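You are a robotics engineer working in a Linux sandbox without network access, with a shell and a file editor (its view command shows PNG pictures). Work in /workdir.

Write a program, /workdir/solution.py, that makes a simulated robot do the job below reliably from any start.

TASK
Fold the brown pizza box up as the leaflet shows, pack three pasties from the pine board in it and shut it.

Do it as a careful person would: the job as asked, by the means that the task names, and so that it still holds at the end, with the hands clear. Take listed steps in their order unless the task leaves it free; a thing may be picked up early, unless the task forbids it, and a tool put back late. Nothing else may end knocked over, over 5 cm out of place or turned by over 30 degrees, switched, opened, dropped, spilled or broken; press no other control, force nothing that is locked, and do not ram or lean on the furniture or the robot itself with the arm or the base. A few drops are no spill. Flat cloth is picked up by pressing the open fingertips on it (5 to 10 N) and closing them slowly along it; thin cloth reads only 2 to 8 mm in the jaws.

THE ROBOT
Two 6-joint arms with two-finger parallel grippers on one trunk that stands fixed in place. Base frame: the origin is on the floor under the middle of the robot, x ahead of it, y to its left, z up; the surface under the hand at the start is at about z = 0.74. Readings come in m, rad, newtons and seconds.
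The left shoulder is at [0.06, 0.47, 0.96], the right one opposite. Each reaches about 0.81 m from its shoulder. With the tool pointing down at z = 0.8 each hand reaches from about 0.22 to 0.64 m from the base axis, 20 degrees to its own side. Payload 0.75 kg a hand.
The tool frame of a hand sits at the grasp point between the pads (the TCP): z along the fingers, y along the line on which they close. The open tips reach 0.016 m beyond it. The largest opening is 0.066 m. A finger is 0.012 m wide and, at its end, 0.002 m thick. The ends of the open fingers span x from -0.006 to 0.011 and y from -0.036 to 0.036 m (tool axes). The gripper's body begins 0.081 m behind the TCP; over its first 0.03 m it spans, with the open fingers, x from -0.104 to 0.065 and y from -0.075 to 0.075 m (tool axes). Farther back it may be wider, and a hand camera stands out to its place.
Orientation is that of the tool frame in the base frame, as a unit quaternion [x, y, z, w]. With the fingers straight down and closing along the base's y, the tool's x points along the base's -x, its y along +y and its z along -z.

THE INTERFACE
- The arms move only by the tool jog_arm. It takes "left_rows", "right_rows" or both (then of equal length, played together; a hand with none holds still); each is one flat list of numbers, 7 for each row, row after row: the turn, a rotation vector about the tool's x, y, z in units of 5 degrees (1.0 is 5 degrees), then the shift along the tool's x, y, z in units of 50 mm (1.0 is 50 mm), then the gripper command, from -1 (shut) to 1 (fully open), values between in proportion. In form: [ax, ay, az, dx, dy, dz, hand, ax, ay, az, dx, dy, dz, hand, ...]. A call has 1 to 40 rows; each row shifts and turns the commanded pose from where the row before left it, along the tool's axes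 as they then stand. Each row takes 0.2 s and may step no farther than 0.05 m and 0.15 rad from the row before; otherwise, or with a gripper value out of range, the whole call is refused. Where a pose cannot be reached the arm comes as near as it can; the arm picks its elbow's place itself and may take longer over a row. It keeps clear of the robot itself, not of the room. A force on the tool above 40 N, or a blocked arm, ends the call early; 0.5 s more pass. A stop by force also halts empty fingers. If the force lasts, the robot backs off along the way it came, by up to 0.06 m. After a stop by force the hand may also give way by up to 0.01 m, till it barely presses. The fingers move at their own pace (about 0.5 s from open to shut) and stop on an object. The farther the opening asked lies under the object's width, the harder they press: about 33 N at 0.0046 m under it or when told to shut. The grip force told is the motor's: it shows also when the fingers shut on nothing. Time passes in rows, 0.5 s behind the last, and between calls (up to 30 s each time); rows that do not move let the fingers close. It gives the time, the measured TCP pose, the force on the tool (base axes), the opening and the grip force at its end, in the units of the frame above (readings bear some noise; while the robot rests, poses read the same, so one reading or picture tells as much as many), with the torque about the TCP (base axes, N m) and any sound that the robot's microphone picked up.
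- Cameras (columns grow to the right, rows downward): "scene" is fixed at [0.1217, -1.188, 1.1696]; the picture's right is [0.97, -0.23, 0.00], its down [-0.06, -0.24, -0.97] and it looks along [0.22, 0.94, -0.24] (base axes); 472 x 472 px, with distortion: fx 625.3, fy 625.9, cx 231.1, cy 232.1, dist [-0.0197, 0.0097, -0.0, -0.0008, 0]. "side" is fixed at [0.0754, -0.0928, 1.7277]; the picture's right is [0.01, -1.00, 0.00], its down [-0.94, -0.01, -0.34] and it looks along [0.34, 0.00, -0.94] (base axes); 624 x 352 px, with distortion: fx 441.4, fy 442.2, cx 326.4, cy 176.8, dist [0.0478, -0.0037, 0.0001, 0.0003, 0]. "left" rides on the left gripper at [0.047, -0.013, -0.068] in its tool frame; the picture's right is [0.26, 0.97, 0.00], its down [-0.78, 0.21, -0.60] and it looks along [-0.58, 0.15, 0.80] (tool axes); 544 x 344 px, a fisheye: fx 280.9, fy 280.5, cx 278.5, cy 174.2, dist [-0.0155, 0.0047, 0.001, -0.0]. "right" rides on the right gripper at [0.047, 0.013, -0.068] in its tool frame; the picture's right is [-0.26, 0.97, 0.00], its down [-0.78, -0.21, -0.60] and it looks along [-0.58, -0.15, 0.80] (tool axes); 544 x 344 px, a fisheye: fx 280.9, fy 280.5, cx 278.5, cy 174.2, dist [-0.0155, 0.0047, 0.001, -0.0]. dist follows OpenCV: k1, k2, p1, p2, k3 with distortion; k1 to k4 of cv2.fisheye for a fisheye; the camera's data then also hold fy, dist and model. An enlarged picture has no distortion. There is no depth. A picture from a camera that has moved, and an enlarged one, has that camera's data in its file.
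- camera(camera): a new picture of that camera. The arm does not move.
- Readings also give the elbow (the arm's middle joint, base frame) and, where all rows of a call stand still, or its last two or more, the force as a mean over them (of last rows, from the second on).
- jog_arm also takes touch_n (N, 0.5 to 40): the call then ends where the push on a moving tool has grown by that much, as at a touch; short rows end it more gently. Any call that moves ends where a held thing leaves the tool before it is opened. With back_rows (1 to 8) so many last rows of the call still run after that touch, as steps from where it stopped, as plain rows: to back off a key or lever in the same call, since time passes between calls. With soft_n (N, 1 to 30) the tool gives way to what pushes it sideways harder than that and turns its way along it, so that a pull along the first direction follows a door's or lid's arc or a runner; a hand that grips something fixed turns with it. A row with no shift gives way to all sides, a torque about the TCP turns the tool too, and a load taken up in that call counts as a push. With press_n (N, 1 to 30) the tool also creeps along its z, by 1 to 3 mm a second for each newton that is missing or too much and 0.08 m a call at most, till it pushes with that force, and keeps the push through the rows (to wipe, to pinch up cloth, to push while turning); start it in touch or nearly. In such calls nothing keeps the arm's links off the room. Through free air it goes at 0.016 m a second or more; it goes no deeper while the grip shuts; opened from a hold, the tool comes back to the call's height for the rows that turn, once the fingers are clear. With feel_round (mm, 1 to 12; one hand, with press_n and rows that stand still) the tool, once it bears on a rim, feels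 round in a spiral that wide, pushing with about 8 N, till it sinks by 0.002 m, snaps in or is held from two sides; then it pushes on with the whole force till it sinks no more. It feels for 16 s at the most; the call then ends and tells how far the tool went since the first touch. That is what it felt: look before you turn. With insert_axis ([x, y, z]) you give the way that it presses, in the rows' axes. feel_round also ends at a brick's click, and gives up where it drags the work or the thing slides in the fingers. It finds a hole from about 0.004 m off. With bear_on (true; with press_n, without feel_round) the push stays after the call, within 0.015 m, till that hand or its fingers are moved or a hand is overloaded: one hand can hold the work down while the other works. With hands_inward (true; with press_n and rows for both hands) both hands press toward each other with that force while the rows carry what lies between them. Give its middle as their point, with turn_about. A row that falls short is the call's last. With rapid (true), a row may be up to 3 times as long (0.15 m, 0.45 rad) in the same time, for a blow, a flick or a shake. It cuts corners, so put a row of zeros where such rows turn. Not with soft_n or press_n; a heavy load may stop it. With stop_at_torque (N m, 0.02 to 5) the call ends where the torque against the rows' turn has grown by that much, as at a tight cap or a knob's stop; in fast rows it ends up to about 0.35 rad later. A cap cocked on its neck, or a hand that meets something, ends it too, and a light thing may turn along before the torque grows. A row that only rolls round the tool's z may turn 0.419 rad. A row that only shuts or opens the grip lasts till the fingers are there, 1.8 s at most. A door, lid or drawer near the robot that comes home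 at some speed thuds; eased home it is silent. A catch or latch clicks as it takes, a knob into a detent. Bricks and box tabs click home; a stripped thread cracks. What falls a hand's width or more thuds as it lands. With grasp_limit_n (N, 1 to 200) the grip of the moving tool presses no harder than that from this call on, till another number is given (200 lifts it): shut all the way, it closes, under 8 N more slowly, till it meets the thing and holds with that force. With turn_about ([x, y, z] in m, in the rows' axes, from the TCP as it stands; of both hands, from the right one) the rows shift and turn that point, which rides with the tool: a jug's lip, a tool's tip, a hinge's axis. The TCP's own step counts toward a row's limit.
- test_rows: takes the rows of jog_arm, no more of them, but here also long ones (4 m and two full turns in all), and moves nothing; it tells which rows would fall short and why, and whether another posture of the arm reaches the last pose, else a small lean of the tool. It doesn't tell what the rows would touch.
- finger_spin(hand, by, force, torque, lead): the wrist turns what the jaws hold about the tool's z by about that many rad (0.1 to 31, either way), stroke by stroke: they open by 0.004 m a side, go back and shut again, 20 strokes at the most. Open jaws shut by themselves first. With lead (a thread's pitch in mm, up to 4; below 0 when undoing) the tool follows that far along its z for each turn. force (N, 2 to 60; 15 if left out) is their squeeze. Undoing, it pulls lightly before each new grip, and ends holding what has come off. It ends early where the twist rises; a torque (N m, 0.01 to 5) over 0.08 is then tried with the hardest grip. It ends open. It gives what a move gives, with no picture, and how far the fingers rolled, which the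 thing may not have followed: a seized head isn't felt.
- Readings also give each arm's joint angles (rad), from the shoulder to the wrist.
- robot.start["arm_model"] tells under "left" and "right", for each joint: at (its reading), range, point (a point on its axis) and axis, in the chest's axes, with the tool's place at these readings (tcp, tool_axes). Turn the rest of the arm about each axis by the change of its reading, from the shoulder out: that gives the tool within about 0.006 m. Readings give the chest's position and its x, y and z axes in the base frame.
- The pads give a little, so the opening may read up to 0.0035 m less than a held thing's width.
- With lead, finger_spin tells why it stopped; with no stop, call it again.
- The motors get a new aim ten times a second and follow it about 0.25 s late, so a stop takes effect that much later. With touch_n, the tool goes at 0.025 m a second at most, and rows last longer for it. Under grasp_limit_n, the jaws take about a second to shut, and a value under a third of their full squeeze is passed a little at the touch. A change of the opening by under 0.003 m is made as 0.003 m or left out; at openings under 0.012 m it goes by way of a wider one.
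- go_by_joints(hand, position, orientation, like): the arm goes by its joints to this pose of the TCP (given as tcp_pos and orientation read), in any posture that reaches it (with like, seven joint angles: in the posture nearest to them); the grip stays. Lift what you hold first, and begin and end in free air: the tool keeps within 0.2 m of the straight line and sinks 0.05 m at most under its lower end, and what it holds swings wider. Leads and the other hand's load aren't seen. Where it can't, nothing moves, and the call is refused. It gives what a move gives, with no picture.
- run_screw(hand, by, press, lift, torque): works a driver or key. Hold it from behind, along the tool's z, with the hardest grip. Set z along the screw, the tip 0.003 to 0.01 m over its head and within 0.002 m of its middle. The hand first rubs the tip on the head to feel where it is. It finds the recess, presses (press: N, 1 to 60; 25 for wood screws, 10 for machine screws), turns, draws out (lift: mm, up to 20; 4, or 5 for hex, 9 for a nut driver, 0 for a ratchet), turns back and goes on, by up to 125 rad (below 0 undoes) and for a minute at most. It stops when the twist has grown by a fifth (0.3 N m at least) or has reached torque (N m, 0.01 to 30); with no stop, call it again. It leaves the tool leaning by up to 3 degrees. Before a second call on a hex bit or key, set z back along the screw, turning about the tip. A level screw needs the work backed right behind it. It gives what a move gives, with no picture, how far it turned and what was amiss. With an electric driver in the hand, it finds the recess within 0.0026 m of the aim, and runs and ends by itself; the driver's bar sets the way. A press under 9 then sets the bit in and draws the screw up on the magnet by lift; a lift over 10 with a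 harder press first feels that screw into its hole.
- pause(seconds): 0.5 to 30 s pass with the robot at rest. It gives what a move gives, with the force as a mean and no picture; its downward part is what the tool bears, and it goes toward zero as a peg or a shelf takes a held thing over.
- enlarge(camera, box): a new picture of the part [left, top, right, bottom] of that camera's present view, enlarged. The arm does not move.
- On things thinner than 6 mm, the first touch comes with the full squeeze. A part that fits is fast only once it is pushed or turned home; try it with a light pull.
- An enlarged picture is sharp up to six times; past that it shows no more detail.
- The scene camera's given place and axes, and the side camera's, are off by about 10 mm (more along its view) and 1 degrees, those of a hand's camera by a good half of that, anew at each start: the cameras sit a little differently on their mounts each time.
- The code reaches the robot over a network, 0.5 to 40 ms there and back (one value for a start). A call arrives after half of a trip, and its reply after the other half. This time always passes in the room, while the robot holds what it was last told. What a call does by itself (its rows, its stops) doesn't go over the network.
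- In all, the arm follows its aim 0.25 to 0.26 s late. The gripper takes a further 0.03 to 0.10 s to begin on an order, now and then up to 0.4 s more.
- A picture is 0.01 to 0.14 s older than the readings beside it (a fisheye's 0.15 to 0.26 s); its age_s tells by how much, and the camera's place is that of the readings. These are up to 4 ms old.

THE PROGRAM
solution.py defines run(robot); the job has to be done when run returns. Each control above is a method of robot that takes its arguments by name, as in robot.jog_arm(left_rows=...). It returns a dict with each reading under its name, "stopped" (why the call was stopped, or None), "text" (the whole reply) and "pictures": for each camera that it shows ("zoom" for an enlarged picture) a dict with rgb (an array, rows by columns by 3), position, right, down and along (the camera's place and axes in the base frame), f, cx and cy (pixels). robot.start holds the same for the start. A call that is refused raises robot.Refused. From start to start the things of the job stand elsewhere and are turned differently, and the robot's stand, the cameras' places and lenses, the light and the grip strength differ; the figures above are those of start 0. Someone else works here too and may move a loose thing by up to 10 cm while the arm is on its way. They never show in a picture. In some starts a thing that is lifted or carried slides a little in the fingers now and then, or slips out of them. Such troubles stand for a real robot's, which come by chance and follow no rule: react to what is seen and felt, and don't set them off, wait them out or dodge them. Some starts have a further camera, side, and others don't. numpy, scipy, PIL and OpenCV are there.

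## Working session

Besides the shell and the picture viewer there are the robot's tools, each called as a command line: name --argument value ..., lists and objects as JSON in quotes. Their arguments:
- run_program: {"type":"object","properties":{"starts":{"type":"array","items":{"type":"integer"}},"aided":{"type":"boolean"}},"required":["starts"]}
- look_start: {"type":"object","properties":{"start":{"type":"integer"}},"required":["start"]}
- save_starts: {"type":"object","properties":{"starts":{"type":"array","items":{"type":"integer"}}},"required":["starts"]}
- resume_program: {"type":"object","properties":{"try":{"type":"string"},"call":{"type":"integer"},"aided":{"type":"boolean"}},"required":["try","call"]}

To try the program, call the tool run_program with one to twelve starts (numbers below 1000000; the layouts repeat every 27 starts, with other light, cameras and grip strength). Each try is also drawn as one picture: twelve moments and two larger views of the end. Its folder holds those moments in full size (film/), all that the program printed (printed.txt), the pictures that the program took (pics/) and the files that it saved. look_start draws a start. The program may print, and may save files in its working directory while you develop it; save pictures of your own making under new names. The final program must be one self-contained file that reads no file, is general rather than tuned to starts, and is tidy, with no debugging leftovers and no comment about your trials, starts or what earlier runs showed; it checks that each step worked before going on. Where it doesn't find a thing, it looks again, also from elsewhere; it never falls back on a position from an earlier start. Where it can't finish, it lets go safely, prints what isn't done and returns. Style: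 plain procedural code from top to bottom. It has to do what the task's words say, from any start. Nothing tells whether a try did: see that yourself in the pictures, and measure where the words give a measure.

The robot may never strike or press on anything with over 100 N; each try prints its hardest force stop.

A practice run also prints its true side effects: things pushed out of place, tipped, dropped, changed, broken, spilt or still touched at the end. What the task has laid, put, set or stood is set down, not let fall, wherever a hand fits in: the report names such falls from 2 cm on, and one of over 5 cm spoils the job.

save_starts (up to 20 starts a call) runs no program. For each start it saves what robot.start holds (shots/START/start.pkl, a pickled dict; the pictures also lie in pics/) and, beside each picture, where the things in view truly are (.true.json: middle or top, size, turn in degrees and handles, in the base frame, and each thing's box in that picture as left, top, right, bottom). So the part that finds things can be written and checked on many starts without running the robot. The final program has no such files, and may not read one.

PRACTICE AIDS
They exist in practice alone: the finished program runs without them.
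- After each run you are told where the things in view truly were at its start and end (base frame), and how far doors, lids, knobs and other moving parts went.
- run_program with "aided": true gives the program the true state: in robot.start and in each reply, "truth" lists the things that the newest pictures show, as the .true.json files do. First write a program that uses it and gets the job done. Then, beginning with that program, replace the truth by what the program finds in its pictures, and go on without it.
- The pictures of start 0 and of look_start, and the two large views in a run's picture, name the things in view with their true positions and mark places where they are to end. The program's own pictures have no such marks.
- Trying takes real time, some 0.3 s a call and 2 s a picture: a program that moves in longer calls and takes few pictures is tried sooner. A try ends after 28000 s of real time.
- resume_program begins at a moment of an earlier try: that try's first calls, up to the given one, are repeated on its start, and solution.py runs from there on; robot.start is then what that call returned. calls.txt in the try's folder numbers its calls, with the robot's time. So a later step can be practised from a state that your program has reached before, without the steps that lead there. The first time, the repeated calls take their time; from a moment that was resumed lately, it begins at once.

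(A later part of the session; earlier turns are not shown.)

```bash
cd /workdir; cat src/a_base.py src/b_arms.py src/m_run.py
```

```text
"""Folds the pizza box as the leaflet shows, packs three pasties in it and shuts it.

Lengths are in mm and angles in degrees unless a name says otherwise. The box frame has its origin on the table
under the middle of the box's bottom, u across the box (away from the robot), v toward the lid and z up.
"""
import re

import cv2
import numpy as np
from scipy import ndimage
from scipy.spatial.transform import Rotation

HANDS = ('left', 'right')
SIDE = {'left': 1, 'right': -1}
TABLE = 740.0
OPEN = 66.0
DOWN = np.diag([-1.0, 1.0, -1.0])

NOW = {}      # the robot and its latest readings
ARM = {}      # each arm's model
AIM = {}      # what each hand was last told
EST = {}      # estimate of the arms' errors and of the box, with its covariance


class Trouble(Exception):
    """A step did not go as it should."""


def turn(axis, angle):
    x, y, z = axis
    k = np.array([[0, -z, y], [z, 0, -x], [-y, x, 0]], float)
    a = np.radians(angle)
    return np.eye(3) + np.sin(a) * k + (1 - np.cos(a)) * k @ k


def rx(angle):
    return turn((1, 0, 0), angle)


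def ry(angle):
    return turn((0, 1, 0), angle)


def rz(angle):
    return turn((0, 0, 1), angle)


def to_rotvec(matrix):
    return Rotation.from_matrix(matrix).as_rotvec()


def from_rotvec(vector):
    return Rotation.from_rotvec(vector).as_matrix()


def squared_up(matrix):
    u, _, vt = np.linalg.svd(np.array(matrix, float))
    return u @ vt


def cosd(angle):
    return np.cos(np.radians(angle))


def sind(angle):
    return np.sin(np.radians(angle))


# ---------------------------------------------------------------- the blank

def mirrored(points):
    return [(-u, v) for u, v in points]


def symmetric(points):
    return points + mirrored(points)[::-1]


def blank():
    """Panels of the flat blank: name -> (parent, point on the crease, axis of the crease, outline)."""
    panels = {
        'bottom': (None, None, None, symmetric([(91.5, -96.5), (91.5, 96.5)])),
        'front': ('bottom', (0, -96.5), (-1, 0), symmetric([(92, -144.5), (92, -96.5)])),
        'rim': ('front', (0, -144.5), (-1, 0), symmetric([(87.5, -151.4), (87.5, -144.5)])),
        'inner': ('rim', (0, -151.4), (-1, 0), symmetric(
            [(33, -196.5), (35, -199.5), (66, -199.5), (68, -196.5), (85.5, -196.5), (87.5, -151.4)])),
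        'back': ('bottom', (0, 96.5), (1, 0), symmetric([(90, 96.5), (90, 144.8)])),
        'lid': ('back', (0, 144.8), (1, 0), symmetric([(87, 144.8), (87, 328)])),
        'flap': ('lid', (0, 328), (1, 0), symmetric([(81, 328), (71, 368)])),
    }
    wall = [(91.5, -93.2), (139.5, -93.2), (139.5, 93.2), (91.5, 93.2)]
    front_ear = [(94.5, -93.2), (94.5, -153.5), (128, -153.5), (138, -133.5), (138, -93.2)]
    back_ear = [(94.5, 93.2), (94.5, 149), (128, 149), (138, 129), (138, 93.2)]
    wing = [(87, 152.5), (95, 154), (102, 158.5), (110, 165.5), (117, 175), (123, 185), (127.5, 196),
            (127.5, 305), (87, 320)]
    for s, name, side in ((-1, 'near', mirrored), (1, 'far', list)):
        panels[name] = ('bottom', (s * 91.5, 0), (0, -s), side(wall))
        panels[name + ' front ear'] = (name, (0, -93.2), (-1, 0), side(front_ear))
        panels[name + ' back ear'] = (name, (0, 93.2), (1, 0), side(back_ear))
        panels[name + ' wing'] = ('lid', (s * 87, 0), (0, -s), side(wing))
    return panels


def along_outlines(step, offset):
    """Points on all panels' outlines, with their directions and their panels' numbers."""
    points, directions, owners = [], [], []
    for i, panel in enumerate(PANELS.values()):
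        corners = np.array(panel[3], float)
        for a, b in zip(corners, np.roll(corners, -1, 0)):
            length = np.linalg.norm(b - a)
            n = max(1, round(length / step))
            for t in (np.arange(n) + offset) / n:
                points.append([*(a + t * (b - a)), 0])
                directions.append([*((b - a) / length), 0])
                owners.append(i)
    return np.array(points), np.array(directions), np.array(owners)


PANELS = blank()
NAMES = list(PANELS)
CARD = 3.0
EDGE_POINTS, EDGE_DIRECTIONS, EDGE_OWNERS = along_outlines(5, 0.5)
RING_POINTS, _, RING_OWNERS = along_outlines(8, 0)

# Where things stand in the estimate: for each arm its joints' offsets (rad), its foot's shift and its camera's
# shift and turn (rad); the box's place and yaw; the creases' angles; what is left over in a single picture.
SLOT = {'left': 0, 'right': 15, 'x': 30, 'y': 31, 'yaw': 32, **{n: 32 + i for i, n in enumerate(NAMES) if i}}
SPARE = 32 + len(NAMES)


def known(name):
    return EST['x'][SLOT[name]]


def expect(name, value=None, spread=0.0):
    """Says what one of the box's figures should now be, and how unsure that is."""
    i = SLOT[name]
    if value is None:
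        EST['P'][i, i] += spread ** 2
    else:
        EST['x'][i] = value
        EST['P'][i, :] = EST['P'][:, i] = 0
        EST['P'][i, i] = spread ** 2 + 1e-4


def box_frame(x=None):
    x = EST['x'] if x is None else x
    return rz(x[SLOT['yaw']]), np.array([x[SLOT['x']], x[SLOT['y']], TABLE])


def panel_frames(x):
    """For each panel the turn and shift that take the flat blank's points to the base frame."""
    frames = {'bottom': box_frame(x)}
    for name in NAMES[1:]:
        parent, point, axis, _ = PANELS[name]
        fold, pivot = turn((*axis, 0), x[SLOT[name]]), np.array([*point, CARD / 2])
        r, t = frames[parent]
        frames[name] = (r @ fold, r @ (pivot - fold @ pivot) + t)
    return frames


def placed(frames, points, owners):
    r = np.array([f[0] for f in frames.values()])[owners]
    t = np.array([f[1] for f in frames.values()])[owners]
    return np.einsum('nij,nj->ni', r, points) + t


# ---------------------------------------------------------------- the arms

JOINTS = [0, 1, 3, 4, 5, 6]
STIFFNESS = np.array([50, 265, 227, 20, 50, 10.0])       # N m / rad


def forward(hand, q):
    """The tool's place and turn at these joint angles, the Jacobian and the joints' places."""
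    arm = ARM[hand]
    r, t, axes, points = np.eye(3), np.zeros(3), [], []
    for axis, point, angle in zip(arm['axes'], arm['points'], q - arm['at']):
        axes.append(r @ axis)
        points.append(r @ point + t)
        step = turn(axis, np.degrees(angle))
        r, t = r @ step, t + r @ (point - step @ point)
    p, axes, points = r @ arm['p'] + t, np.array(axes), np.array(points)
    return p, r @ arm['R'], np.vstack([np.cross(axes, p - points).T, axes.T]), points


def inverse(hand, p, r, q):
    """Joint angles near q for this pose, and whether they reach it."""
    scale = np.repeat([1e-3, 1], 3)
    for _ in range(60):
        p0, r0, jacobian, _ = forward(hand, q)
        error = np.r_[p - p0, to_rotvec(r @ r0.T)] * scale
        if np.abs(error).max() < 1e-6:
            break
        j = jacobian * scale[:, None]
        step = np.linalg.solve(j.T @ j + 1e-6 * np.eye(6), j.T @ error)
        q = q + step * min(1, 0.3 / np.abs(step).max())
    low, high = ARM[hand]['range'].T
    return q, np.abs(error).max() < 1e-4 and (q > low).all() and (q < high).all()


def read_pose(hand):
    reading = NOW['reading']
    return 1000 * np.array(reading[hand + '_tcp_pos']), Rotation.from_quat(reading[hand + '_orientation']).as_matrix()


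def read_joints(hand):
    return inverse(hand, *read_pose(hand), np.array(NOW['reading'][hand + '_joint angles'])[JOINTS])[0]


def opening(hand):
    return 1000 * NOW['reading'][hand + '_width']


def true_pose(hand, q, x=None):
    """Where the tool is when the motors read q."""
    errors = (EST['x'] if x is None else x)[SLOT[hand]:]
    p, r, jacobian, _ = forward(hand, q + errors[:6])
    return p + errors[6:9], r, jacobian


def joints_for(hand, p, r, near):
    """What the motors must read for the tool to be at this pose, and whether they can."""
    errors = EST['x'][SLOT[hand]:]
    q, reached = inverse(hand, p - errors[6:9], r, near + errors[:6])
    return q - errors[:6], reached


def lead(hand, q, heading, force):
    """How far the soft joints' command has to lead against friction, weight and the force to be exerted."""
    _, _, jacobian, points = forward(hand, q)
    arm = np.hypot(*(points[4] - points[1])[:2]) / 1000 - 0.45
    forearm = np.hypot(*(points[4] - points[2])[:2]) / 1000 - 0.25
    friction = np.array([1.8, 13 + 26 * arm, 6.5 + 10 * forearm, 2.5, 2.5, 2.5])
    weight = np.array([0, -19 - 50 * arm, -7 - 40 * forearm, 0, 0, 0])
    return (heading * friction + weight + jacobian[:3].T @ force / STIFFNESS) / 1000


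def begin(robot):
    NOW.update(robot=robot, reading=robot.start, clicks=0)
    arm_spread = np.r_[np.radians([0.8, 0.5, 0.8, 2.5, 2.5, 2.5]), [3] * 3, [6] * 3, np.radians([0.5] * 3)]
    spread = np.r_[arm_spread, arm_spread, np.full(SPARE + 6 - 30, 0.01)]
    EST.update(x=np.zeros(SPARE + 6), P=np.diag(spread ** 2))
    chest = 1000 * np.array(robot.start['chest position'])
    for hand in HANDS:
        model = robot.start['arm_model'][hand]
        axes = np.array(model['axis'])[JOINTS]
        ARM[hand] = dict(at=np.array(model['at'])[JOINTS], range=np.array(model['range'])[JOINTS],
                         axes=axes / np.linalg.norm(axes, axis=1)[:, None],
                         points=1000 * np.array(model['point'])[JOINTS] + chest,
                         p=1000 * np.array(model['tcp']) + chest, R=squared_up(np.array(model['tool_axes']).T))
        p, q, still = read_pose(hand)[0], read_joints(hand), np.zeros(6)
        bias = inverse(hand, p, DOWN, q)[0] - q - lead(hand, q, still, np.zeros(3))
        AIM[hand] = dict(q=q, w=OPEN, F=np.zeros(3), heading=still, bias=bias, sent=(p, DOWN))


def aimed(hand):
    """The waypoint that a hand was last sent to."""
    p, r, _ = true_pose(hand, AIM[hand]['q'])
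    return dict(p=p, R=r, w=AIM[hand]['w'], F=AIM[hand]['F'])


def plan(paths, speed, spin):
    """Each hand's aims, row by row, through its waypoints; the hands pass their waypoints together."""
    aims = {hand: [AIM[hand]] for hand in paths}
    start = {hand: aimed(hand) for hand in paths}
    for i in range(max(map(len, paths.values()))):
        end = {hand: {**start[hand], 'rows': 1, **path[min(i, len(path) - 1)]} for hand, path in paths.items()}
        swing = {hand: to_rotvec(start[hand]['R'].T @ end[hand]['R']) for hand in paths}
        n = int(np.ceil(max(max(np.linalg.norm(end[h]['p'] - start[h]['p']) / speed, end[h]['rows'],
                                np.degrees(np.linalg.norm(swing[h])) / spin) for h in paths) - 1e-6))
        for t in np.arange(1, n + 1) / n:
            for hand in paths:
                a, b, last = start[hand], end[hand], aims[hand][-1]
                p, w, force = [a[k] + t * (np.asarray(b[k]) - a[k]) for k in 'pwF']
                q, reached = joints_for(hand, p, a['R'] @ from_rotvec(t * swing[hand]), last['q'])
                if not reached:
                    raise Trouble(f'the {hand} hand cannot reach {np.round(p)}')
                heading = np.clip(last['heading'] + (q - last['q']) / 0.001, -1, 1)
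                sent = forward(hand, q + lead(hand, q, heading, force) + last['bias'])[:2]
                aims[hand].append(dict(last, q=q, w=w, F=force, heading=heading, sent=sent, leg=i))
        start = end
    return aims


def as_rows(aims):
    """Rows for jog_arm, each with the aim that it leaves; too long a step is split."""
    rows = {hand: [] for hand in aims}
    for i in range(1, len(next(iter(aims.values())))):
        steps = {h: (a[i]['sent'][0] - a[i - 1]['sent'][0], to_rotvec(a[i - 1]['sent'][1].T @ a[i]['sent'][1]))
                 for h, a in aims.items()}
        n = int(max(max(np.linalg.norm(shift) / 49, np.linalg.norm(swing) / 0.148) for shift, swing in steps.values())) + 1
        for hand, (shift, swing) in steps.items():
            (p, r), aim = aims[hand][i - 1]['sent'], aims[hand][i]
            for _ in range(n):
                row = [*np.degrees(swing / n) / 5, *r.T @ shift / n / 50, np.clip(2 * aim['w'] / OPEN - 1, -1, 1)]
                p, r = p + shift / n, r @ from_rotvec(swing / n)
                rows[hand].append(([float(v) for v in row], dict(aim, sent=(p, r))))
    return rows


def move(speed=30, spin=7, wait=0, trim=False, carrying=False, **args):
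    """Moves the hands through their waypoints (left=[...], right=[...]) at speed mm and spin degrees a row.

    wait adds rows at rest; trim, for free air only, learns what is left of the arms' lag. Card that slides from
    between the fingers stops the robot; unless something is being carried, the move then goes on.
    """
    paths = {hand: args.pop(hand) for hand in HANDS if hand in args}
    resting = {hand: [aimed(hand)] for hand in HANDS if hand not in paths}
    rows = as_rows(plan(paths, speed, spin))
    for hand_rows in rows.values():
        row, aim = hand_rows[-1]
        hand_rows += [([0.0] * 6 + row[6:], aim)] * wait
    for first in range(0, len(next(iter(rows.values()))), 40):
        parts = {hand: hand_rows[first:first + 40] for hand, hand_rows in rows.items()}
        reply = NOW['robot'].jog_arm(**{h + '_rows': [v for row, _ in part for v in row] for h, part in parts.items()}, **args)
        NOW.update(reading=reply, clicks=NOW['clicks'] + sum(line.count('click') for line in reply['text'].split('\n') if 'heard' in line))
        stop = reply['stopped'] or ('out of reach' in reply['text'] and 'a pose was out of reach')
        row = re.search(r'stopped in row (\d+)', stop or '')
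        for hand, part in parts.items():
            AIM[hand] = part[min(int(row[1]), len(part)) - 1 if row else -1][1]
        if stop:
            for hand in HANDS if reply['stopped'] else parts:
                AIM[hand] = dict(AIM[hand], q=read_joints(hand), F=np.zeros(3), sent=read_pose(hand))
            if carrying or 'left the tool' not in stop:
                raise Trouble(stop)
            rest = {hand: path[min(AIM[hand]['leg'], len(path) - 1):] for hand, path in paths.items()}
            return move(speed, spin, wait, trim, **rest, **resting, **args)
    for hand in paths if trim else ():
        AIM[hand] = dict(AIM[hand], bias=AIM[hand]['bias'] + AIM[hand]['q'] - read_joints(hand))


def withdraw(hands=HANDS):
    """Lets go, draws each hand back along its fingers and lifts it, as far as that can be done."""
    for hand in hands:
        AIM[hand] = dict(AIM[hand], w=min(OPEN, opening(hand) + 16))
        loose = dict(aimed(hand), F=np.zeros(3), rows=3)
        back = loose['p'] - 50 * loose['R'][:, 2]
        for place, limit in ((loose['p'], 4), (back, 4), (np.r_[back[:2], max(back[2], TABLE + 130)], 200)):
            try:
                move(**{hand: [dict(loose, p=place)]}, speed=15, grasp_limit_n=limit)
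            except Trouble as trouble:
                print(f'Withdrawing: {trouble}')


def attempt(step, *args, hands=HANDS):
    """Runs a step and tells whether it ran through; if not, the hands withdraw so that it can be tried again."""
    try:
        step(*args)
    except Trouble as trouble:
        print(f'{step.__name__}: {trouble}')
        withdraw(hands)
        return False
    return True


def tip_offset(width, finger):
    return np.array([2.5, finger * width / 2, 16])


def at(point, r, width, finger=0, force=(0, 0, 0), rows=1, frame=None):
    """A waypoint: fingertip -1 or 1 (0: their middle) at a point of the box frame, pushing with a force."""
    axes, origin = frame or box_frame()
    return dict(p=origin + axes @ (point - r @ tip_offset(width, finger)), R=axes @ r, w=width,
                F=axes @ np.array(force, float), rows=rows)


def tip(hand, finger=0):
    """Where a fingertip is, in the box frame."""
    p, r, _ = true_pose(hand, read_joints(hand))
    axes, origin = box_frame()
    return axes.T @ (p + r @ tip_offset(opening(hand), finger) - origin)


def across(hand, tilt=0, lean=20):
    """The tool's turn with the jaws across the box, leaning toward +u by tilt and toward its own arm by lean."""
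    return ry(tilt) @ rx(-SIDE[hand] * lean) @ rz(-SIDE[hand] * 90) @ DOWN


def lengthwise(hand, tilt=0, lean=20):
    """The same with the jaws along the box."""
    return ry(tilt) @ rx(-SIDE[hand] * lean) @ DOWN


ROOM = (np.eye(3), np.array([0, 0, TABLE]))


# ---------------------------------------------------------------- the job

def fold_sides():
    for s in (-1, 1):
        raise_wall(s)


def fold_ears():
    for s in (1, -1):
        for end in (-1, 1):
            fold_ear(s, end)


def run(robot):
    begin(robot)
    steps = [('find the blank', survey), ('fold the side walls', fold_sides), ('fold the ears', fold_ears),
             ('fold and lock the front wall', fold_front), ('raise the back wall and the lid', fold_back),
             ('fold the wings and the flap', fold_wings_and_flap), ('pack the pasties', pack), ('shut the box', shut)]
    for i, (_, step) in enumerate(steps):
        try:
            step()
        except (Trouble, robot.Refused) as trouble:
            withdraw()
            print(f'Stopped, because {trouble}. Not done:', '; '.join(name for name, _ in steps[i:]))
            return
    print('The box is folded, packed and shut.')
```

```bash
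cd /workdir; cat src/c_sight.py src/d_start.py
```

```text
# ---------------------------------------------------------------- seeing

# Outline of a fingertip in the hand's picture (tool x, distance from the pad, tool z), for the finger on the
# camera's side and for the other one.
FINGERTIPS = np.array([[[-11.6, 2.3, -9], [-2.7, 0, 16.4], [7.7, 0, 16.4], [12.4, 12.1, -9]],
                       [[-11.1, 2.2, -9], [-2.7, 0, 15.6], [7.7, 0, 15.6], [12.3, 11.9, -9]]])


def snapshot(hand):
    """A picture of a hand's camera, with the joints' readings and the camera's nominal mount."""
    picture = dict(NOW['robot'].camera(camera=hand)['pictures'][hand])
    p, r = read_pose(hand)
    axes = squared_up(np.array([picture['right'], picture['down'], picture['along']]).T)
    place = 1000 * np.array(picture['position'])
    if 'mount' not in ARM[hand]:
        ARM[hand]['mount'] = (r.T @ axes, r.T @ (place - p))
    mount_axes, mount_place = ARM[hand]['mount']
    r = axes @ mount_axes.T
    picture.update(hand=hand, q=inverse(hand, place - r @ mount_place, r, read_joints(hand))[0], width=opening(hand))
    image = cv2.GaussianBlur(picture['rgb'].astype(np.float32), (0, 0), 0.7) + 4
    red, green, blue = np.moveaxis(image, -1, 0)
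    colour = np.dstack([np.log(red / green), np.log(green / blue), np.log(green)])
    if 'table' not in ARM[hand]:
        ARM[hand]['table'] = np.median(colour[(colour[..., 0] < -0.08) & (colour[..., 1] > -0.04) & (green > 70)], 0)
    warm, yellow, light = np.moveaxis(colour - ARM[hand]['table'], -1, 0)
    picture['table'] = ramp(-warm, -0.14, -0.08) * ramp(yellow, -0.16, -0.1) * ramp(light, -1.1, -0.9)
    picture['card'] = ramp(warm, 0.13, 0.19) * ramp(-warm, -0.6, -0.52) * ramp(yellow, -0.05, 0.01) * ramp(light, -1.05, -0.85)
    glare = ramp(green, 165, 225)
    picture['pasty'] = ramp(yellow + 0.1 * glare, 0.32, 0.38) * ramp(warm + 0.15 * glare, 0.3, 0.4) * ramp(-warm, -0.85, -0.75) \
        * ramp(light, -1.2, -1)
    picture['warmth'] = red - np.exp(ARM[hand]['table'][0]) * green
    picture['grey'] = image.mean(2)
    return picture


def ramp(value, low, high):
    return np.clip((value - low) / (high - low), 0, 1)


def sample(image, pixels):
    return ndimage.map_coordinates(image, [pixels[..., 1], pixels[..., 0]], order=1)


def mount(hand, x):
    axes, place = ARM[hand]['mount']
    errors = x[SLOT[hand]:]
    return from_rotvec(errors[12:15]) @ axes, place + errors[9:12]


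def viewpoint(picture, x):
    """The camera's axes and place, and how its shift and turn depend on the estimate."""
    hand = picture['hand']
    p, r, jacobian = true_pose(hand, picture['q'], x)
    axes, place = mount(hand, x)
    slope, i = np.zeros((6, len(x))), SLOT[hand]
    slope[:, i:i + 6] = jacobian
    slope[:3, i:i + 6] += np.cross(jacobian[3:].T, r @ place).T
    slope[:3, i + 6:i + 9], slope[:3, i + 9:i + 12], slope[3:, i + 12:i + 15] = np.eye(3), r, r
    slope[:, SPARE:] = np.eye(6)
    return (from_rotvec(x[SPARE + 3:]) @ r @ axes, p + r @ place + x[SPARE:SPARE + 3]), slope


def project(picture, view, points):
    local = (points - view[1]) @ view[0]
    radius = np.hypot(local[..., 0], local[..., 1])
    angle = np.arctan2(radius, local[..., 2])
    bent = angle * np.polyval([*picture['dist'][3::-1], 1], np.minimum(angle, 1.5) ** 2)
    return local[..., :2] * (bent / np.maximum(radius, 1e-6))[..., None] * [picture['f'], picture['fy']] \
        + [picture['cx'], picture['cy']]


def normals_of(picture, view, points, directions):
    """Unit normals of edges in the picture."""
    d = project(picture, view, points + 0.1 * directions) - project(picture, view, points)
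    return np.c_[d[:, 1], -d[:, 0]] / np.maximum(np.linalg.norm(d, axis=1), 1e-9)[:, None]


def pull(picture, view, points, normals):
    """How many pixels each point moves along its normal for a mm along x, y and z."""
    pixels = project(picture, view, points)
    return np.stack([((project(picture, view, points + 0.1 * e) - pixels) * normals).sum(1) * 10 for e in np.eye(3)], 1)


def peak(values):
    """Place of each row's largest value, to a fraction of a step."""
    i, j = np.arange(len(values)), np.clip(np.argmax(values, 1), 1, values.shape[1] - 2)
    before, here, after = values[i, j - 1], values[i, j], values[i, j + 1]
    return j + np.clip(0.5 * (before - after) / np.minimum(before - 2 * here + after, -1e-3), -1, 1), here


def improve(x, errors, slope, scale):
    """One robust step of the estimate toward zero errors; gives the new estimate and its covariance."""
    weights = 1 / (1 + (errors / scale) ** 2) / (2 * scale) ** 2
    gain = np.eye(len(x)) + EST['P'] @ slope.T @ (slope * weights[:, None])
    covariance = np.linalg.solve(gain, EST['P'])
    return EST['x'] + covariance @ slope.T @ (weights * (slope @ (x - EST['x']) - errors)), (covariance + covariance.T) / 2


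def fit_mount(picture):
    """Finds where the camera sits on its hand from the fingertips in its picture."""
    hand = picture['hand']
    points, directions, middles = [], [], []
    for outline, side in zip(FINGERTIPS, (-SIDE[hand], SIDE[hand])):
        corners = (outline + [0, picture['width'] / 2, 0]) * [1, side, 1]
        for a, b in zip(corners, corners[1:]):
            for t in np.linspace(0.12, 0.88, 8):
                points.append(a + t * (b - a))
                directions.append((b - a) / np.linalg.norm(b - a))
                middles.append(corners.mean(0))
    points, x, i = np.array(points), EST['x'].copy(), SLOT[hand] + 9
    view = mount(hand, x)
    normals = normals_of(picture, view, points, np.array(directions))
    outward = project(picture, view, points) - project(picture, view, np.array(middles))
    normals *= np.sign((outward * normals).sum(1))[:, None]
    shifts = np.mgrid[-18:19, -18:19, -18:19].reshape(3, -1).T
    pixels, light = project(picture, view, points[::2] - shifts[:, None]), np.log(picture['grey'] + 16)
    contrast = sample(light, pixels + 2.5 * normals[::2]) - sample(light, pixels - 2.5 * normals[::2])
    score = np.minimum(contrast, 0.5).mean(1)
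    if score.max() < 0.3:
        return False
    x[i:i + 3] += shifts[np.argmax(score)]
    for reach in (5, 4, 3, 2, 2):
        view = mount(hand, x)
        steps = np.arange(-reach - 0.5, reach + 0.6, 0.5)
        line = sample(picture['grey'], project(picture, view, points)[:, None] + steps[:, None] * normals[:, None])
        where, rise = peak(line[:, 2:] - line[:, :-2])
        g, slope = pull(picture, view, points, normals), np.zeros((len(points), len(x)))
        slope[:, i:i + 6] = -np.c_[g, np.cross(points - view[1], g)]
        x, covariance = improve(x, (reach - where / 2)[rise > 6], slope[rise > 6], reach / 4)
    EST.update(x=x, P=covariance)
    return True


def shadow(picture, view, frames):
    """The pixels that the box should cover."""
    mask = np.zeros(picture['grey'].shape, np.uint8)
    for z in (0, CARD):
        pixels = project(picture, view, placed(frames, RING_POINTS + [0, 0, z], RING_OWNERS))
        for i in range(len(NAMES)):
            cv2.fillPoly(mask, [np.round(pixels[RING_OWNERS == i] * 8).astype(np.int32)], 1, shift=3)
    return cv2.morphologyEx(mask, cv2.MORPH_CLOSE, np.ones((3, 3), np.uint8)).astype(np.float32)


def silhouette(picture, view, frames):
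    """Points of the blank that should stand against the table, with their panels, pixels and outward normals."""
    mask = shadow(picture, view, frames)
    faces = [EDGE_POINTS + [0, 0, z] for z in (0, CARD)]
    low, high = [placed(frames, face, EDGE_OWNERS) for face in faces]
    normals = normals_of(picture, view, high, placed(frames, faces[1] + EDGE_DIRECTIONS, EDGE_OWNERS) - high)
    a, b = project(picture, view, low), project(picture, view, high)
    half = np.abs(((a - b) * normals).sum(1))[:, None] / 2
    covered = [np.max([sample(mask, (a + b) / 2 + s * normals * (half + d)) for d in (2, 4)], 0) for s in (1, -1)]
    normals *= np.where(covered[0] < covered[1], 1, -1)[:, None]
    upper = (((b - a) * normals).sum(1) > 0)[:, None]
    pixels = np.where(upper, b, a)
    keep = (np.min(covered, 0) < 0.1) & (pixels > 5).all(1) & (pixels < np.array(mask.shape[::-1]) - 6).all(1)
    return np.where(upper, faces[1], faces[0])[keep], EDGE_OWNERS[keep], pixels[keep], normals[keep]


def card_edges(picture, pixels, normals, reach):
    """How far along each normal the card gives way to the table, and whether it does."""
    steps = np.arange(-reach - 4, reach + 5)
    lines = pixels[:, None] + steps[:, None] * normals[:, None]
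    card, table, warmth = [sample(picture[k], lines) for k in ('card', 'table', 'warmth')]
    inside = card[:, 1:-7] + np.maximum(card[:, :-8], card[:, 2:-6])
    plausible = np.minimum(inside, table[:, 6:-2] + table[:, 7:-1]) > 1.2
    drop = warmth[:, 3:-5] - warmth[:, 5:-3]
    where, strength = peak(plausible * drop * np.exp(-0.5 * (steps[4:-4] / reach) ** 2))
    return where - reach, strength > 2.5


def box_slope(picture, x, frames, points, owners, normals):
    """How the edges' pixels move with the estimate."""
    view, camera = viewpoint(picture, x)
    g = pull(picture, view, points, normals)
    slope = -np.c_[g, np.cross(points - view[1], g)] @ camera
    slope[:, SLOT['x']], slope[:, SLOT['y']] = g[:, 0], g[:, 1]
    slope[:, SLOT['yaw']] = np.radians(np.cross(points - frames['bottom'][1], g)[:, 2])
    for i, name in enumerate(NAMES):
        rows = owners == i
        while name != 'bottom':
            parent, point, axis, _ = PANELS[name]
            r, t = frames[parent]
            arms = points[rows] - r @ [*point, CARD / 2] - t
            slope[rows, SLOT[name]] = np.radians(np.cross(arms, g[rows]) @ r @ [*axis, 0])
            name = parent
    return slope


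def fit_box(picture, x, reaches):
    """Fits the estimate to the card's outline; gives it, its covariance and how many edges agree and disagree."""
    for reach in reaches:
        view, frames = viewpoint(picture, x)[0], panel_frames(x)
        flat, owners, pixels, normals = silhouette(picture, view, frames)
        offsets, found = card_edges(picture, pixels, normals, reach)
        goals = (pixels + offsets[:, None] * normals)[found]
        for _ in range(3):
            frames = panel_frames(x)
            points = placed(frames, flat[found], owners[found])
            errors = ((project(picture, viewpoint(picture, x)[0], points) - goals) * normals[found]).sum(1)
            slope = box_slope(picture, x, frames, points, owners[found], normals[found])
            x, covariance = improve(x, errors, slope, max(0.7, reach / 5))
    wrong = (sample(picture['table'], pixels - 4 * normals) > 0.7) | (sample(picture['card'], pixels + 4 * normals) > 0.7)
    return x, covariance, int((np.abs(errors) < 1.5).sum()), int(wrong.sum())


def guesses(picture, around, yaws):
    """The likeliest place of the box within around mm of where it was thought to be, from a view onto the table."""
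    x, cell, size, view = EST['x'].copy(), 4, 105, viewpoint(picture, EST['x'])[0]
    half, eye, middle = around // cell + size, view[1], box_frame()[1][:2]
    grid = np.mgrid[-half:half + 1, -half:half + 1].T * cell + middle
    pixels = project(picture, view, np.dstack([grid, np.full(grid.shape[:2], TABLE)]))
    seen = sample(picture['card'] - picture['table'], pixels).astype(np.float32)
    best = []
    for yaw in yaws:
        x[SLOT['yaw']] = yaw
        points = placed(panel_frames(x), RING_POINTS, RING_OWNERS)
        nearness = np.minimum((points[:, 2:] - TABLE) / (eye[2] - TABLE), 0.8)
        cast = (eye[:2] + (points[:, :2] - eye[:2]) / (1 - nearness) - middle) / cell + size
        high, low = np.zeros((2, 2 * size + 1, 2 * size + 1), np.uint8)
        for i in range(len(NAMES)):
            layer = high if points[RING_OWNERS == i, 2].max() > TABLE + 70 else low
            cv2.fillPoly(layer, [np.round(cast[RING_OWNERS == i] * 8).astype(np.int32)], 1, shift=3)
        rim = cv2.dilate(low, np.ones((11, 11), np.uint8)) > cv2.dilate(high, np.ones((15, 15), np.uint8))
        pattern = np.where(low > 0, 0.5, -1.0 * rim).astype(np.float32)
        _, score, _, (i, j) = cv2.minMaxLoc(cv2.matchTemplate(seen, pattern, cv2.TM_CCORR))
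        best.append((score, *grid[j + size, i + size], yaw))
    return max(best)[1:]


def look(picture, search=None):
    """Updates the estimate from a picture of a hand's camera; gives a score, 0 if the box was not recognised."""
    hand = picture['hand']
    if not ARM[hand].get('mounted'):
        ARM[hand]['mounted'] = fit_mount(picture)
    i, before = SLOT[hand], dict(EST)
    EST.update(x=EST['x'].copy(), P=EST['P'].copy())
    EST['P'][i:i + 9, i:i + 9] += np.diag(np.r_[np.radians([0.03, 0.03, 0.03, 0.1, 0.1, 0.1]), [0.3] * 3] ** 2)
    EST['x'][SPARE:], EST['P'][SPARE:], EST['P'][:, SPARE:] = 0, 0, 0
    EST['P'][SPARE:, SPARE:] = np.diag(np.r_[[0.5] * 3, np.radians([0.12] * 3)] ** 2)
    if search:
        for name, value, spread in zip(('x', 'y', 'yaw'), guesses(picture, *search), (30, 30, 8)):
            expect(name, value, spread)
    x, covariance, agree, disagree = fit_box(picture, EST['x'], (40, 30, 20, 12, 8, 5, 3, 3))
    recognised = agree >= 40 and disagree < 0.5 * agree
    EST.update(dict(x=x, P=covariance) if recognised else before)
    return recognised * (agree - 2 * disagree)


# ---------------------------------------------------------------- finding and placing the blank

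def mirror_pose(hand, x, y, z, r, width=OPEN):
    """A waypoint in the room, y being counted toward the hand's own side."""
    return at(np.array([x, SIDE[hand] * y, z]), r, width, frame=ROOM)


def survey():
    """Looks at the blank from several postures, which also tells how the arms differ from their readings."""
    move(**{h: [mirror_pose(h, 330, 160, 230, lengthwise(h, 0, 10))] for h in HANDS}, wait=2, trim=True)
    expect('x', 400)
    expect('y', 0)
    if not any(look(snapshot(hand), (220, range(-60, 61, 4))) for hand in HANDS):
        raise Trouble('the blank was not found')
    look(snapshot('right'))
    for x, y, z, tilt, lean in ((400, 200, 170, 0, 0), (350, 170, 110, -30, 10), (430, 170, 100, 25, 20), (390, 170, 70, 0, 10)):
        move(**{h: [mirror_pose(h, x, y, z, across(h, tilt, lean))] for h in HANDS}, wait=2, trim=True)
        for hand in HANDS:
            look(snapshot(hand))


def together(*waypoints):
    """Turns a list of {hand: waypoint} into each hand's list of waypoints."""
    return {hand: [w[hand] for w in waypoints] for hand in waypoints[0]}


def loosen(shift=10, yaw=4):
    """The box has been handled, so it may have moved."""
    for name, spread in (('x', shift), ('y', shift), ('yaw', yaw)):
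        expect(name, spread=spread)


def misplaced(x, y, shift, yaw):
    return np.hypot(known('x') - x, known('y') - y) > shift or abs(known('yaw')) > yaw


def stroke(step):
    """Presses a fingertip of each hand on the blank and moves both by this step in x, y and yaw.

    The left hand leans away from the robot where it can, or its soft joints would dig the finger in.
    """
    spots = {'left': np.array([0, 230, 0]), 'right': np.array([0, -60, 0])}
    here = np.array([known('x'), known('y'), known('yaw')])
    start, end = [(rz(p[2]), np.array([*p[:2], TABLE])) for p in (here, here + step)]
    ways = {h: end[0] @ spot + end[1] - start[0] @ spot - start[1] for h, spot in spots.items()}
    reach = max((axes @ spots['left'] + origin)[0] for axes, origin in (start, end))
    turns = {'left': across('left', np.interp(reach, (440, 560), (18, 0)), 0), 'right': across('right')}

    def tips(z, frame, push=0, drag=0, rows=1):
        return {h: dict(at(spot + [0, 0, z], turns[h], 0, frame=frame, rows=rows),
                        F=push * (drag * ways[h] / max(np.linalg.norm(ways[h]), 10) - [0, 0, 1])) for h, spot in spots.items()}

    move(**together(tips(70, start), tips(20, start)), wait=1, trim=True)
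    move(**together(tips(3, start), tips(3, start, 7, rows=2), tips(3, start, 7, 0.6), tips(3, end, 7, 0.6)), speed=8, spin=2, wait=1)
    move(**together(tips(3, end), tips(25, end)), speed=15)


def slide_blank(x, y):
    """Slides the flat blank, stroke by stroke, till it lies square to the robot at x, y."""
    for _ in range(10):
        if not misplaced(x, y, 8, 2.5):
            return
        step = np.array([x - known('x'), y - known('y'), -known('yaw')])
        step *= min(1.25, 100 / (np.hypot(*step[:2]) + 4 * abs(step[2])))
        attempt(stroke, step)
        move(**{h: [mirror_pose(h, x, 170 + SIDE[h] * y, 130, across(h, 0, 5))] for h in HANDS}, wait=2, trim=True)
        for name, change, spread in zip(('x', 'y', 'yaw'), 0.75 * step, (20, 20, 8)):
            expect(name, known(name) + change, spread)
        if not judge([snapshot(hand) for hand in HANDS[::-1]], (), 0, (120, known('yaw') + np.arange(-24, 25, 4))):
            inspect()
    raise Trouble('the blank does not slide')
```

```bash
cd /workdir; cat src/e_walls.py src/f_front.py
```

```text
# ---------------------------------------------------------------- the side walls and their ears

def other(hand):
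    return 'left' if hand == 'right' else 'right'


def wall_name(s):
    return 'far' if s > 0 else 'near'


def ear_name(s, end):
    return wall_name(s) + (' back ear' if end > 0 else ' front ear')


def lookout(hand, rise=0):
    """Where a hand looks at the box from; a raised lid calls for higher places."""
    x, y = np.clip(known('x'), 330, 435), max(SIDE[hand] * known('y'), -30)
    if known('back') < 15:
        return mirror_pose(hand, x - 35, y + 170, 130 + rise, across(hand, 0, 5))
    if known('lid') > 20:
        return mirror_pose(hand, x - 35, y + 250 + SIDE[hand] * 70, 190 + rise, across(hand, 0, 10))
    if hand == 'right':
        return mirror_pose(hand, x - 15, y + 10 + rise, 200 + rise, across(hand, 0, 15))
    return mirror_pose(hand, x - 40, y + 300 - rise, 300, lengthwise(hand, 0, 20))


def judge(pictures, outcomes, spread, search=None):
    """Keeps the outcome (crease -> angle) that fits the pictures best; tells whether all of them agree with it."""
    before, fits = dict(EST), []
    for outcome in outcomes or [{}]:
        EST.update(x=before['x'].copy(), P=before['P'].copy())
        for name, angle in outcome.items():
            expect(name, angle, spread)
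        scores = [look(picture, None if i else search) for i, picture in enumerate(pictures)]
        if min(scores) > 0:
            fits.append((sum(scores), dict(EST)))
    EST.update(max(fits, key=lambda fit: fit[0], default=(0, before))[1])
    return bool(fits)


def inspect(*outcomes, spread=10):
    """Looks at the box with both hands; if it is not where it should be, searches for it, also from higher up."""
    for rise in (0, 60):
        move(**{h: [lookout(h, rise)] for h in HANDS}, wait=2, trim=True)
        loosen(6, 3)
        pictures, search = [snapshot(hand) for hand in HANDS], (140, known('yaw') + np.arange(-32, 33, 4))
        if judge(pictures, outcomes, spread) or judge(pictures[::-1], outcomes, spread, search):
            return
    raise Trouble('the box was not recognised')


def prise_wall(s, hand):
    """Pinches a flat side wall between its edge and the bottom and rolls the hand, so that the wall stays raised.

    The other hand lifts the edge first, which lets this hand take it well up on the pad.
    """
    helper = other(hand)
    leans, pushes = {hand: 16 - 4 * s, helper: 25 + 5 * s}, {hand: 15 + 3 * s, helper: 13 + 5 * s}

    def pinch(h, z, roll, width, force=0, grip=None, u=81, rows=1):
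        waypoint = at(np.array([s * u, SIDE[h] * 72, z + 5 * sind(leans[h]) + roll / 12]), across(h, -s * roll, leans[h]),
                      width, -s * SIDE[h], (0, 0, -force), rows)
        return dict(waypoint, w=grip or width)

    move(**{h: [pinch(h, 70, -2.5, 64), pinch(h, 15, -2.5, 64)] for h in HANDS}, wait=1, trim=True)
    move(**{h: [pinch(h, 2, -2.5, 64), pinch(h, 2, -2.5, 64, pushes[h] if h == helper else 6, rows=2)] for h in HANDS}, speed=10)
    move(**{helper: [pinch(helper, 2, -2.5, 59, pushes[helper], 44)]}, wait=4, grasp_limit_n=10)
    move(**{helper: [pinch(helper, 2, 6.5, 59, pushes[helper], 44)],
            hand: [pinch(hand, 2, 0, 64, 6), pinch(hand, 2, 0, 64, pushes[hand])]}, spin=2.5)
    move(**{hand: [pinch(hand, 2, 0, 57, pushes[hand], 42)]}, wait=4, grasp_limit_n=13)
    eased = opening(helper) + 3
    move(**{helper: [pinch(helper, 2, 6.5, 59, min(12, pushes[helper]), eased)]}, wait=1)
    u = 81
    for roll in (12, 26, 40):
        move(**{hand: [pinch(hand, 2, roll, opening(hand), pushes[hand] - 3, 42, u)]}, spin=3, wait=8 * (roll == 40))
        u = np.clip(s * tip(hand, -s * SIDE[hand])[0], 81, 88)
    width = opening(hand)
    move(**{hand: [pinch(hand, 2, 40, width, u=u), pinch(hand, 20, 40, width, u=u), pinch(hand, 60, 0, OPEN)]}, speed=10)
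    move(**{helper: [pinch(helper, 2, 6.5, 59, 0, eased), pinch(helper, 20, 6.5, 59, 0, eased), pinch(helper, 60, 0, OPEN)],
            hand: [pinch(hand, 60, 0, OPEN)]}, grasp_limit_n=200)


def sweep_wall(s, hand, force):
    """Hooks a fingertip under a raised side wall and holds the wall folded far over, for it springs back."""
    helper, lean, tilt = other(hand), 21.5 + 6.5 * s, 15.5 - 2.5 * s

    def hook(u, z, push=(0, 0, 0), rows=1):
        return at(np.array([s * u, SIDE[hand] * 85, z + 5 * sind(lean)]), across(hand, s * tilt, lean), OPEN, s * SIDE[hand], push, rows)

    def hold(z, down=0, outward=0):
        return at(np.array([-s * 10, SIDE[helper] * 15, z + 2.5]), across(helper, 0, 30), 0, 0, (s * outward, 0, -down))

    def fold(angle, radius, gap, inward, up, rows=1):
        u, z = 91.5 + radius * cosd(angle) + gap * sind(angle), 1.5 + radius * sind(angle) - gap * cosd(angle)
        return {hand: hook(u, z, (-s * inward, 0, up), rows), helper: hold(2, 18, 0.6 * inward)}

    move(**{helper: [hold(90), hold(15)], hand: [hook(150, 70), hook(150, 15)]}, wait=1, trim=True)
    move(**{helper: [hold(2), dict(hold(2, 18), rows=2)], hand: [hook(148, 3), hook(136, 3)]}, speed=8)
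    arc = ((20, 43, 10, 4, 1), (30, 42, 9, 6, 3), (45, 39, 6, 6, 4), (60, 35, 3, 6, 3), (80, 32, 2, 6, 1),
           (100, 32, 2, 7, -1), (120, 33, 2, 7, -4), (135, 35, 2, 6, -6), (143, 36, 2, 5, -force, 2))
    move(**together(*[fold(*step) for step in arc]), speed=5, wait=40)
    spring = {angle: np.clip((angle - 90) * 0.08, 0, 6) for angle in range(145, 60, -20)}
    move(**together(*[fold(a, 32, 2, push * sind(a), push * cosd(a)) for a, push in spring.items()]), speed=10)
    move(**{hand: [hook(115, 45), hook(115, 90)]})
    move(**{helper: [hold(2), hold(90)]})


def raise_wall(s):
    """Folds a side wall up, with the blank at the distance from the robot at which the hands can do so."""
    name, hand, force = wall_name(s), 'left' if s > 0 else 'right', 9
    for _ in range(8):
        if known(name) > 82:
            return
        (shift_box if s > 0 else slide_blank)(416 - 23 * s, 20)
        if known(name) < 14:
            attempt(prise_wall, s, hand)
            inspect({name: 25}, {name: 0})
        else:
            attempt(sweep_wall, s, hand, force)
            inspect({name: 85, ear_name(s, -1): -10, ear_name(s, 1): -10}, {name: known(name)})
            force = min(force + 4, 18)
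    raise Trouble(f'the {name} side wall does not stay up')


def on_wall(hand, s, z=24, width=0, force=(0, 0, 0), pitch=0, rows=1):
    """A waypoint for the hand that holds the box by a side wall, leaving room for the other hand."""
    v = SIDE[hand] * (55 if known('front') < 80 else 45)
    return at(np.array([s * 92, v, z]), across(hand, s, 22 + pitch), width, 0, force, rows)


def check_grip(hand, what, layers=1):
    if abs(opening(hand) - layers * CARD) > 2.1:
        raise Trouble(f'{what} is not in the jaws')


def hold_wall(hand, s, force=12):
    """Takes hold of a side wall from above and presses the box onto the table with it."""
    move(**{hand: [on_wall(hand, s, width=44), on_wall(hand, s, rows=3)]}, speed=12, wait=2)
    check_grip(hand, f'the {wall_name(s)} side wall')
    move(**{hand: [on_wall(hand, s, force=(0, 0, -force), rows=2)]})


def release_wall(hand, s):
    move(**{hand: [on_wall(hand, s), on_wall(hand, s, width=30, rows=3), on_wall(hand, s, 90, 30)]}, speed=15)


def shift_box(x, y):
    """Slides the box by a side wall till it stands square to the robot at x, y."""
    hand = 'left' if known('back') < 15 else 'right'

    def drag(s):
        aside = {'right': [mirror_pose('right', 350, 260, 160, across('right', 0, 5))]} if hand == 'left' else {}
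        move(**{hand: [on_wall(hand, s, z, 44) for z in (130, 65)]}, **aside, wait=1, trim=True)
        hold_wall(hand, s, 0)
        for name, value in (('x', x), ('y', y), ('yaw', 0)):
            expect(name, value)
        move(**{hand: [on_wall(hand, s)]}, speed=8, spin=2, wait=1)
        release_wall(hand, s)

    for _ in range(5):
        if not misplaced(x, y, 12, 4):
            return
        attempt(drag, 1 if known('x') < 350 and known('far') > 75 else -1)
        inspect()
    raise Trouble('the box does not slide')


def sweep_ear(s, end):
    """Leads an ear round its crease with one finger and squeezes it toward its wall, which the other hand holds."""
    hand = 'left' if end > 0 else 'right'
    helper, r = other(hand), across(hand, 0, 28)

    def finger(angle, z=22, radius=37, force=0):
        u = 93 - radius * sind(angle)
        return at(np.array([s * u, end * (93.2 + radius * cosd(angle)), z]), r, np.clip(113 - u, 20, OPEN),
                  -s * SIDE[hand], force * np.array([-s * cosd(angle), -end * sind(angle), 0]))

    def squeeze(width, u):
        return at(np.array([s * u, end * 63, 22]), r, width)

    start = min(known(ear_name(s, end)), 0) - 35
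    move(**{hand: [finger(start, 85, 48), finger(start, 65, 48)], helper: [on_wall(helper, s, z, 44) for z in (90, 65)]}, wait=1, trim=True)
    hold_wall(helper, s)
    move(**{hand: [finger(start, 22, 48)]}, speed=12)
    move(**{hand: [finger(angle, force=1.5) for angle in range(-40, 141, 20)] + [squeeze(36, 88), squeeze(18 - 4 * end, 88 + end)]}, speed=7, wait=1)
    move(**{hand: [squeeze(50, 83), finger(120), finger(100), finger(80), finger(60), finger(60, 85)]}, speed=12)
    release_wall(helper, s)


def fold_ear(s, end):
    name = ear_name(s, end)
    for _ in range(3):
        shift_box(402 - 8 * s, 20)
        attempt(sweep_ear, s, end)
        inspect({name: 86 + 3 * end}, {name: known(name)}, spread=4)
        if known(name) > 65:
            return
    raise Trouble(f'the {name} does not stay folded')


# ---------------------------------------------------------------- the front wall

def front_finger(finger, v, z, lean, width, push=(0, 0)):
    """Both hands' waypoints: a right fingertip (-1 outer, 1 inner) at work, the left hand holding the box against it."""
    return {'right': at(np.array([-35, v, z]), lengthwise('right', 0, lean), width, finger, (0, *push)),
            'left': on_wall('left', -1, force=(0, -0.6 * push[0], -14))}


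def lift_front():
    """Tips the box by its near wall, slips a finger under the front edge and sweeps the front wall up."""
    def hook(v, z, push=(0, 0)):
        return front_finger(-1, v, z, 35, OPEN, push)

    move(left=[on_wall('left', -1, z, 44) for z in (90, 65)], right=[hook(-214, z)['right'] for z in (90, 45)], wait=1, trim=True)
    hold_wall('left', -1, 0)
    move(left=[on_wall('left', -1, 34, pitch=6)], right=[hook(-214, 5)['right']], speed=8, spin=2, wait=1)
    move(right=[hook(-182, 5)['right']], speed=8)
    move(left=[on_wall('left', -1), on_wall('left', -1, force=(0, 0, -14), rows=2)], speed=4, spin=2)
    move(**together(hook(-160, 7, (2, 0)), hook(-138, 12, (2, 0)), hook(-125, 25, (3, 2)), hook(-112, 36, (4, 1)),
                    hook(-103, 38, (4, 0))), speed=6, wait=12)
    move(**together(hook(-125, 30), hook(-160, 35), hook(-200, 45), hook(-235, 60)), speed=12)


def roll_front():
    """Rolls the inner wall over the ears with one finger, while the other one keeps the front wall up."""
    if known('rim') < 25:
        path = [(1, -200, 54, 25, 24), (1, -160, 54, 25, 24), (1, -130, 62, 25, 30, (2, 0)), (1, -115, 72, 25, 40, (2, 0)),
                (1, -100, 78, 27, 50, (2, 0)), (1, -80, 73, 30, 54, (3, -2)), (1, -72, 64, 30, 52, (2, -3))]
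    else:
        path = [(-1, -200, 30, 45, 60), (-1, -170, 22, 45, 60), (-1, -125, 25, 45, 60, (2, 0)), (-1, -100, 30, 42, 56, (3, 0))]
    path += [(1, -62, 55, 27, 44, (2, -4)), (1, -61, 42, 20, 42, (1, -4)), (1, -65, 31, 10, 36, (0, -3)), (1, -70, 24, 2, 30, (0, -1))]
    move(**together(*[front_finger(*step) for step in path[:2]]), speed=15)
    move(**together(*[front_finger(*step) for step in path[2:]]), speed=6, spin=3)


def lock_front():
    """Pinches the doubled wall and rocks the hand: one way drags the tabs over the bottom, the other into their slots."""
    def pinch(z, width, lean, grip=None, rows=1):
        waypoint = at(np.array([-35, -98, z]), lengthwise('right', 0, lean), width, -1, rows=rows)
        return dict(waypoint, w=width if grip is None else grip)

    move(right=[pinch(22, 35, -5), pinch(14, 33, -5), pinch(5, 31, -5)], speed=4, wait=1)
    move(right=[pinch(6, 26, -5, 0, 2)], wait=6)
    clicks = NOW['clicks']
    for _ in range(5):
        for lean in (2, 9, 1, -7):
            move(right=[pinch(7, opening('right'), lean, 0)], spin=2, wait=3)
        if NOW['clicks'] > clicks:
            break
    move(right=[pinch(7, 9, -2, 0), dict(pinch(7, 9, -2), w=36, rows=3), dict(pinch(90, 9, 0), w=36)], speed=15)


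def press_rim():
    """Presses on top of the front wall, which clicks the tabs into their slots."""
    def finger(z, force=0, rows=1):
        return at(np.array([0, -90, z]), across('right', 0, 0), 0, 0, (0, 0, -force), rows)

    move(right=[finger(90), finger(62)], wait=1, trim=True)
    move(right=[finger(52), finger(51, 24, 6)], speed=5, wait=2)
    move(right=[finger(52), finger(90)])


def close_front():
    if known('front') < 25:
        lift_front()
    else:
        move(left=[on_wall('left', -1, z, 44) for z in (90, 65)], right=[front_finger(1, -200, 90, 25, 24)['right']], wait=1, trim=True)
        hold_wall('left', -1)
    roll_front()
    lock_front()
    release_wall('left', -1)


def fold_front():
    locked, sprung = dict(front=90, rim=90, inner=90), dict(front=52, rim=52, inner=60)
    unrolled = [dict(front=50, rim=50, inner=30), dict(front=48, rim=2, inner=2), dict(front=0, rim=0, inner=0)]
    for _ in range(4):
        shift_box(400, 20)
        attempt(close_front)
        inspect(locked, sprung, *unrolled, spread=4)
        if known('front') > 80:
            attempt(press_rim)
            inspect(locked, sprung, spread=1)
            if known('front') > 80 and NOW['clicks'] > 0:
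                return
    raise Trouble('the front wall does not lock')
```

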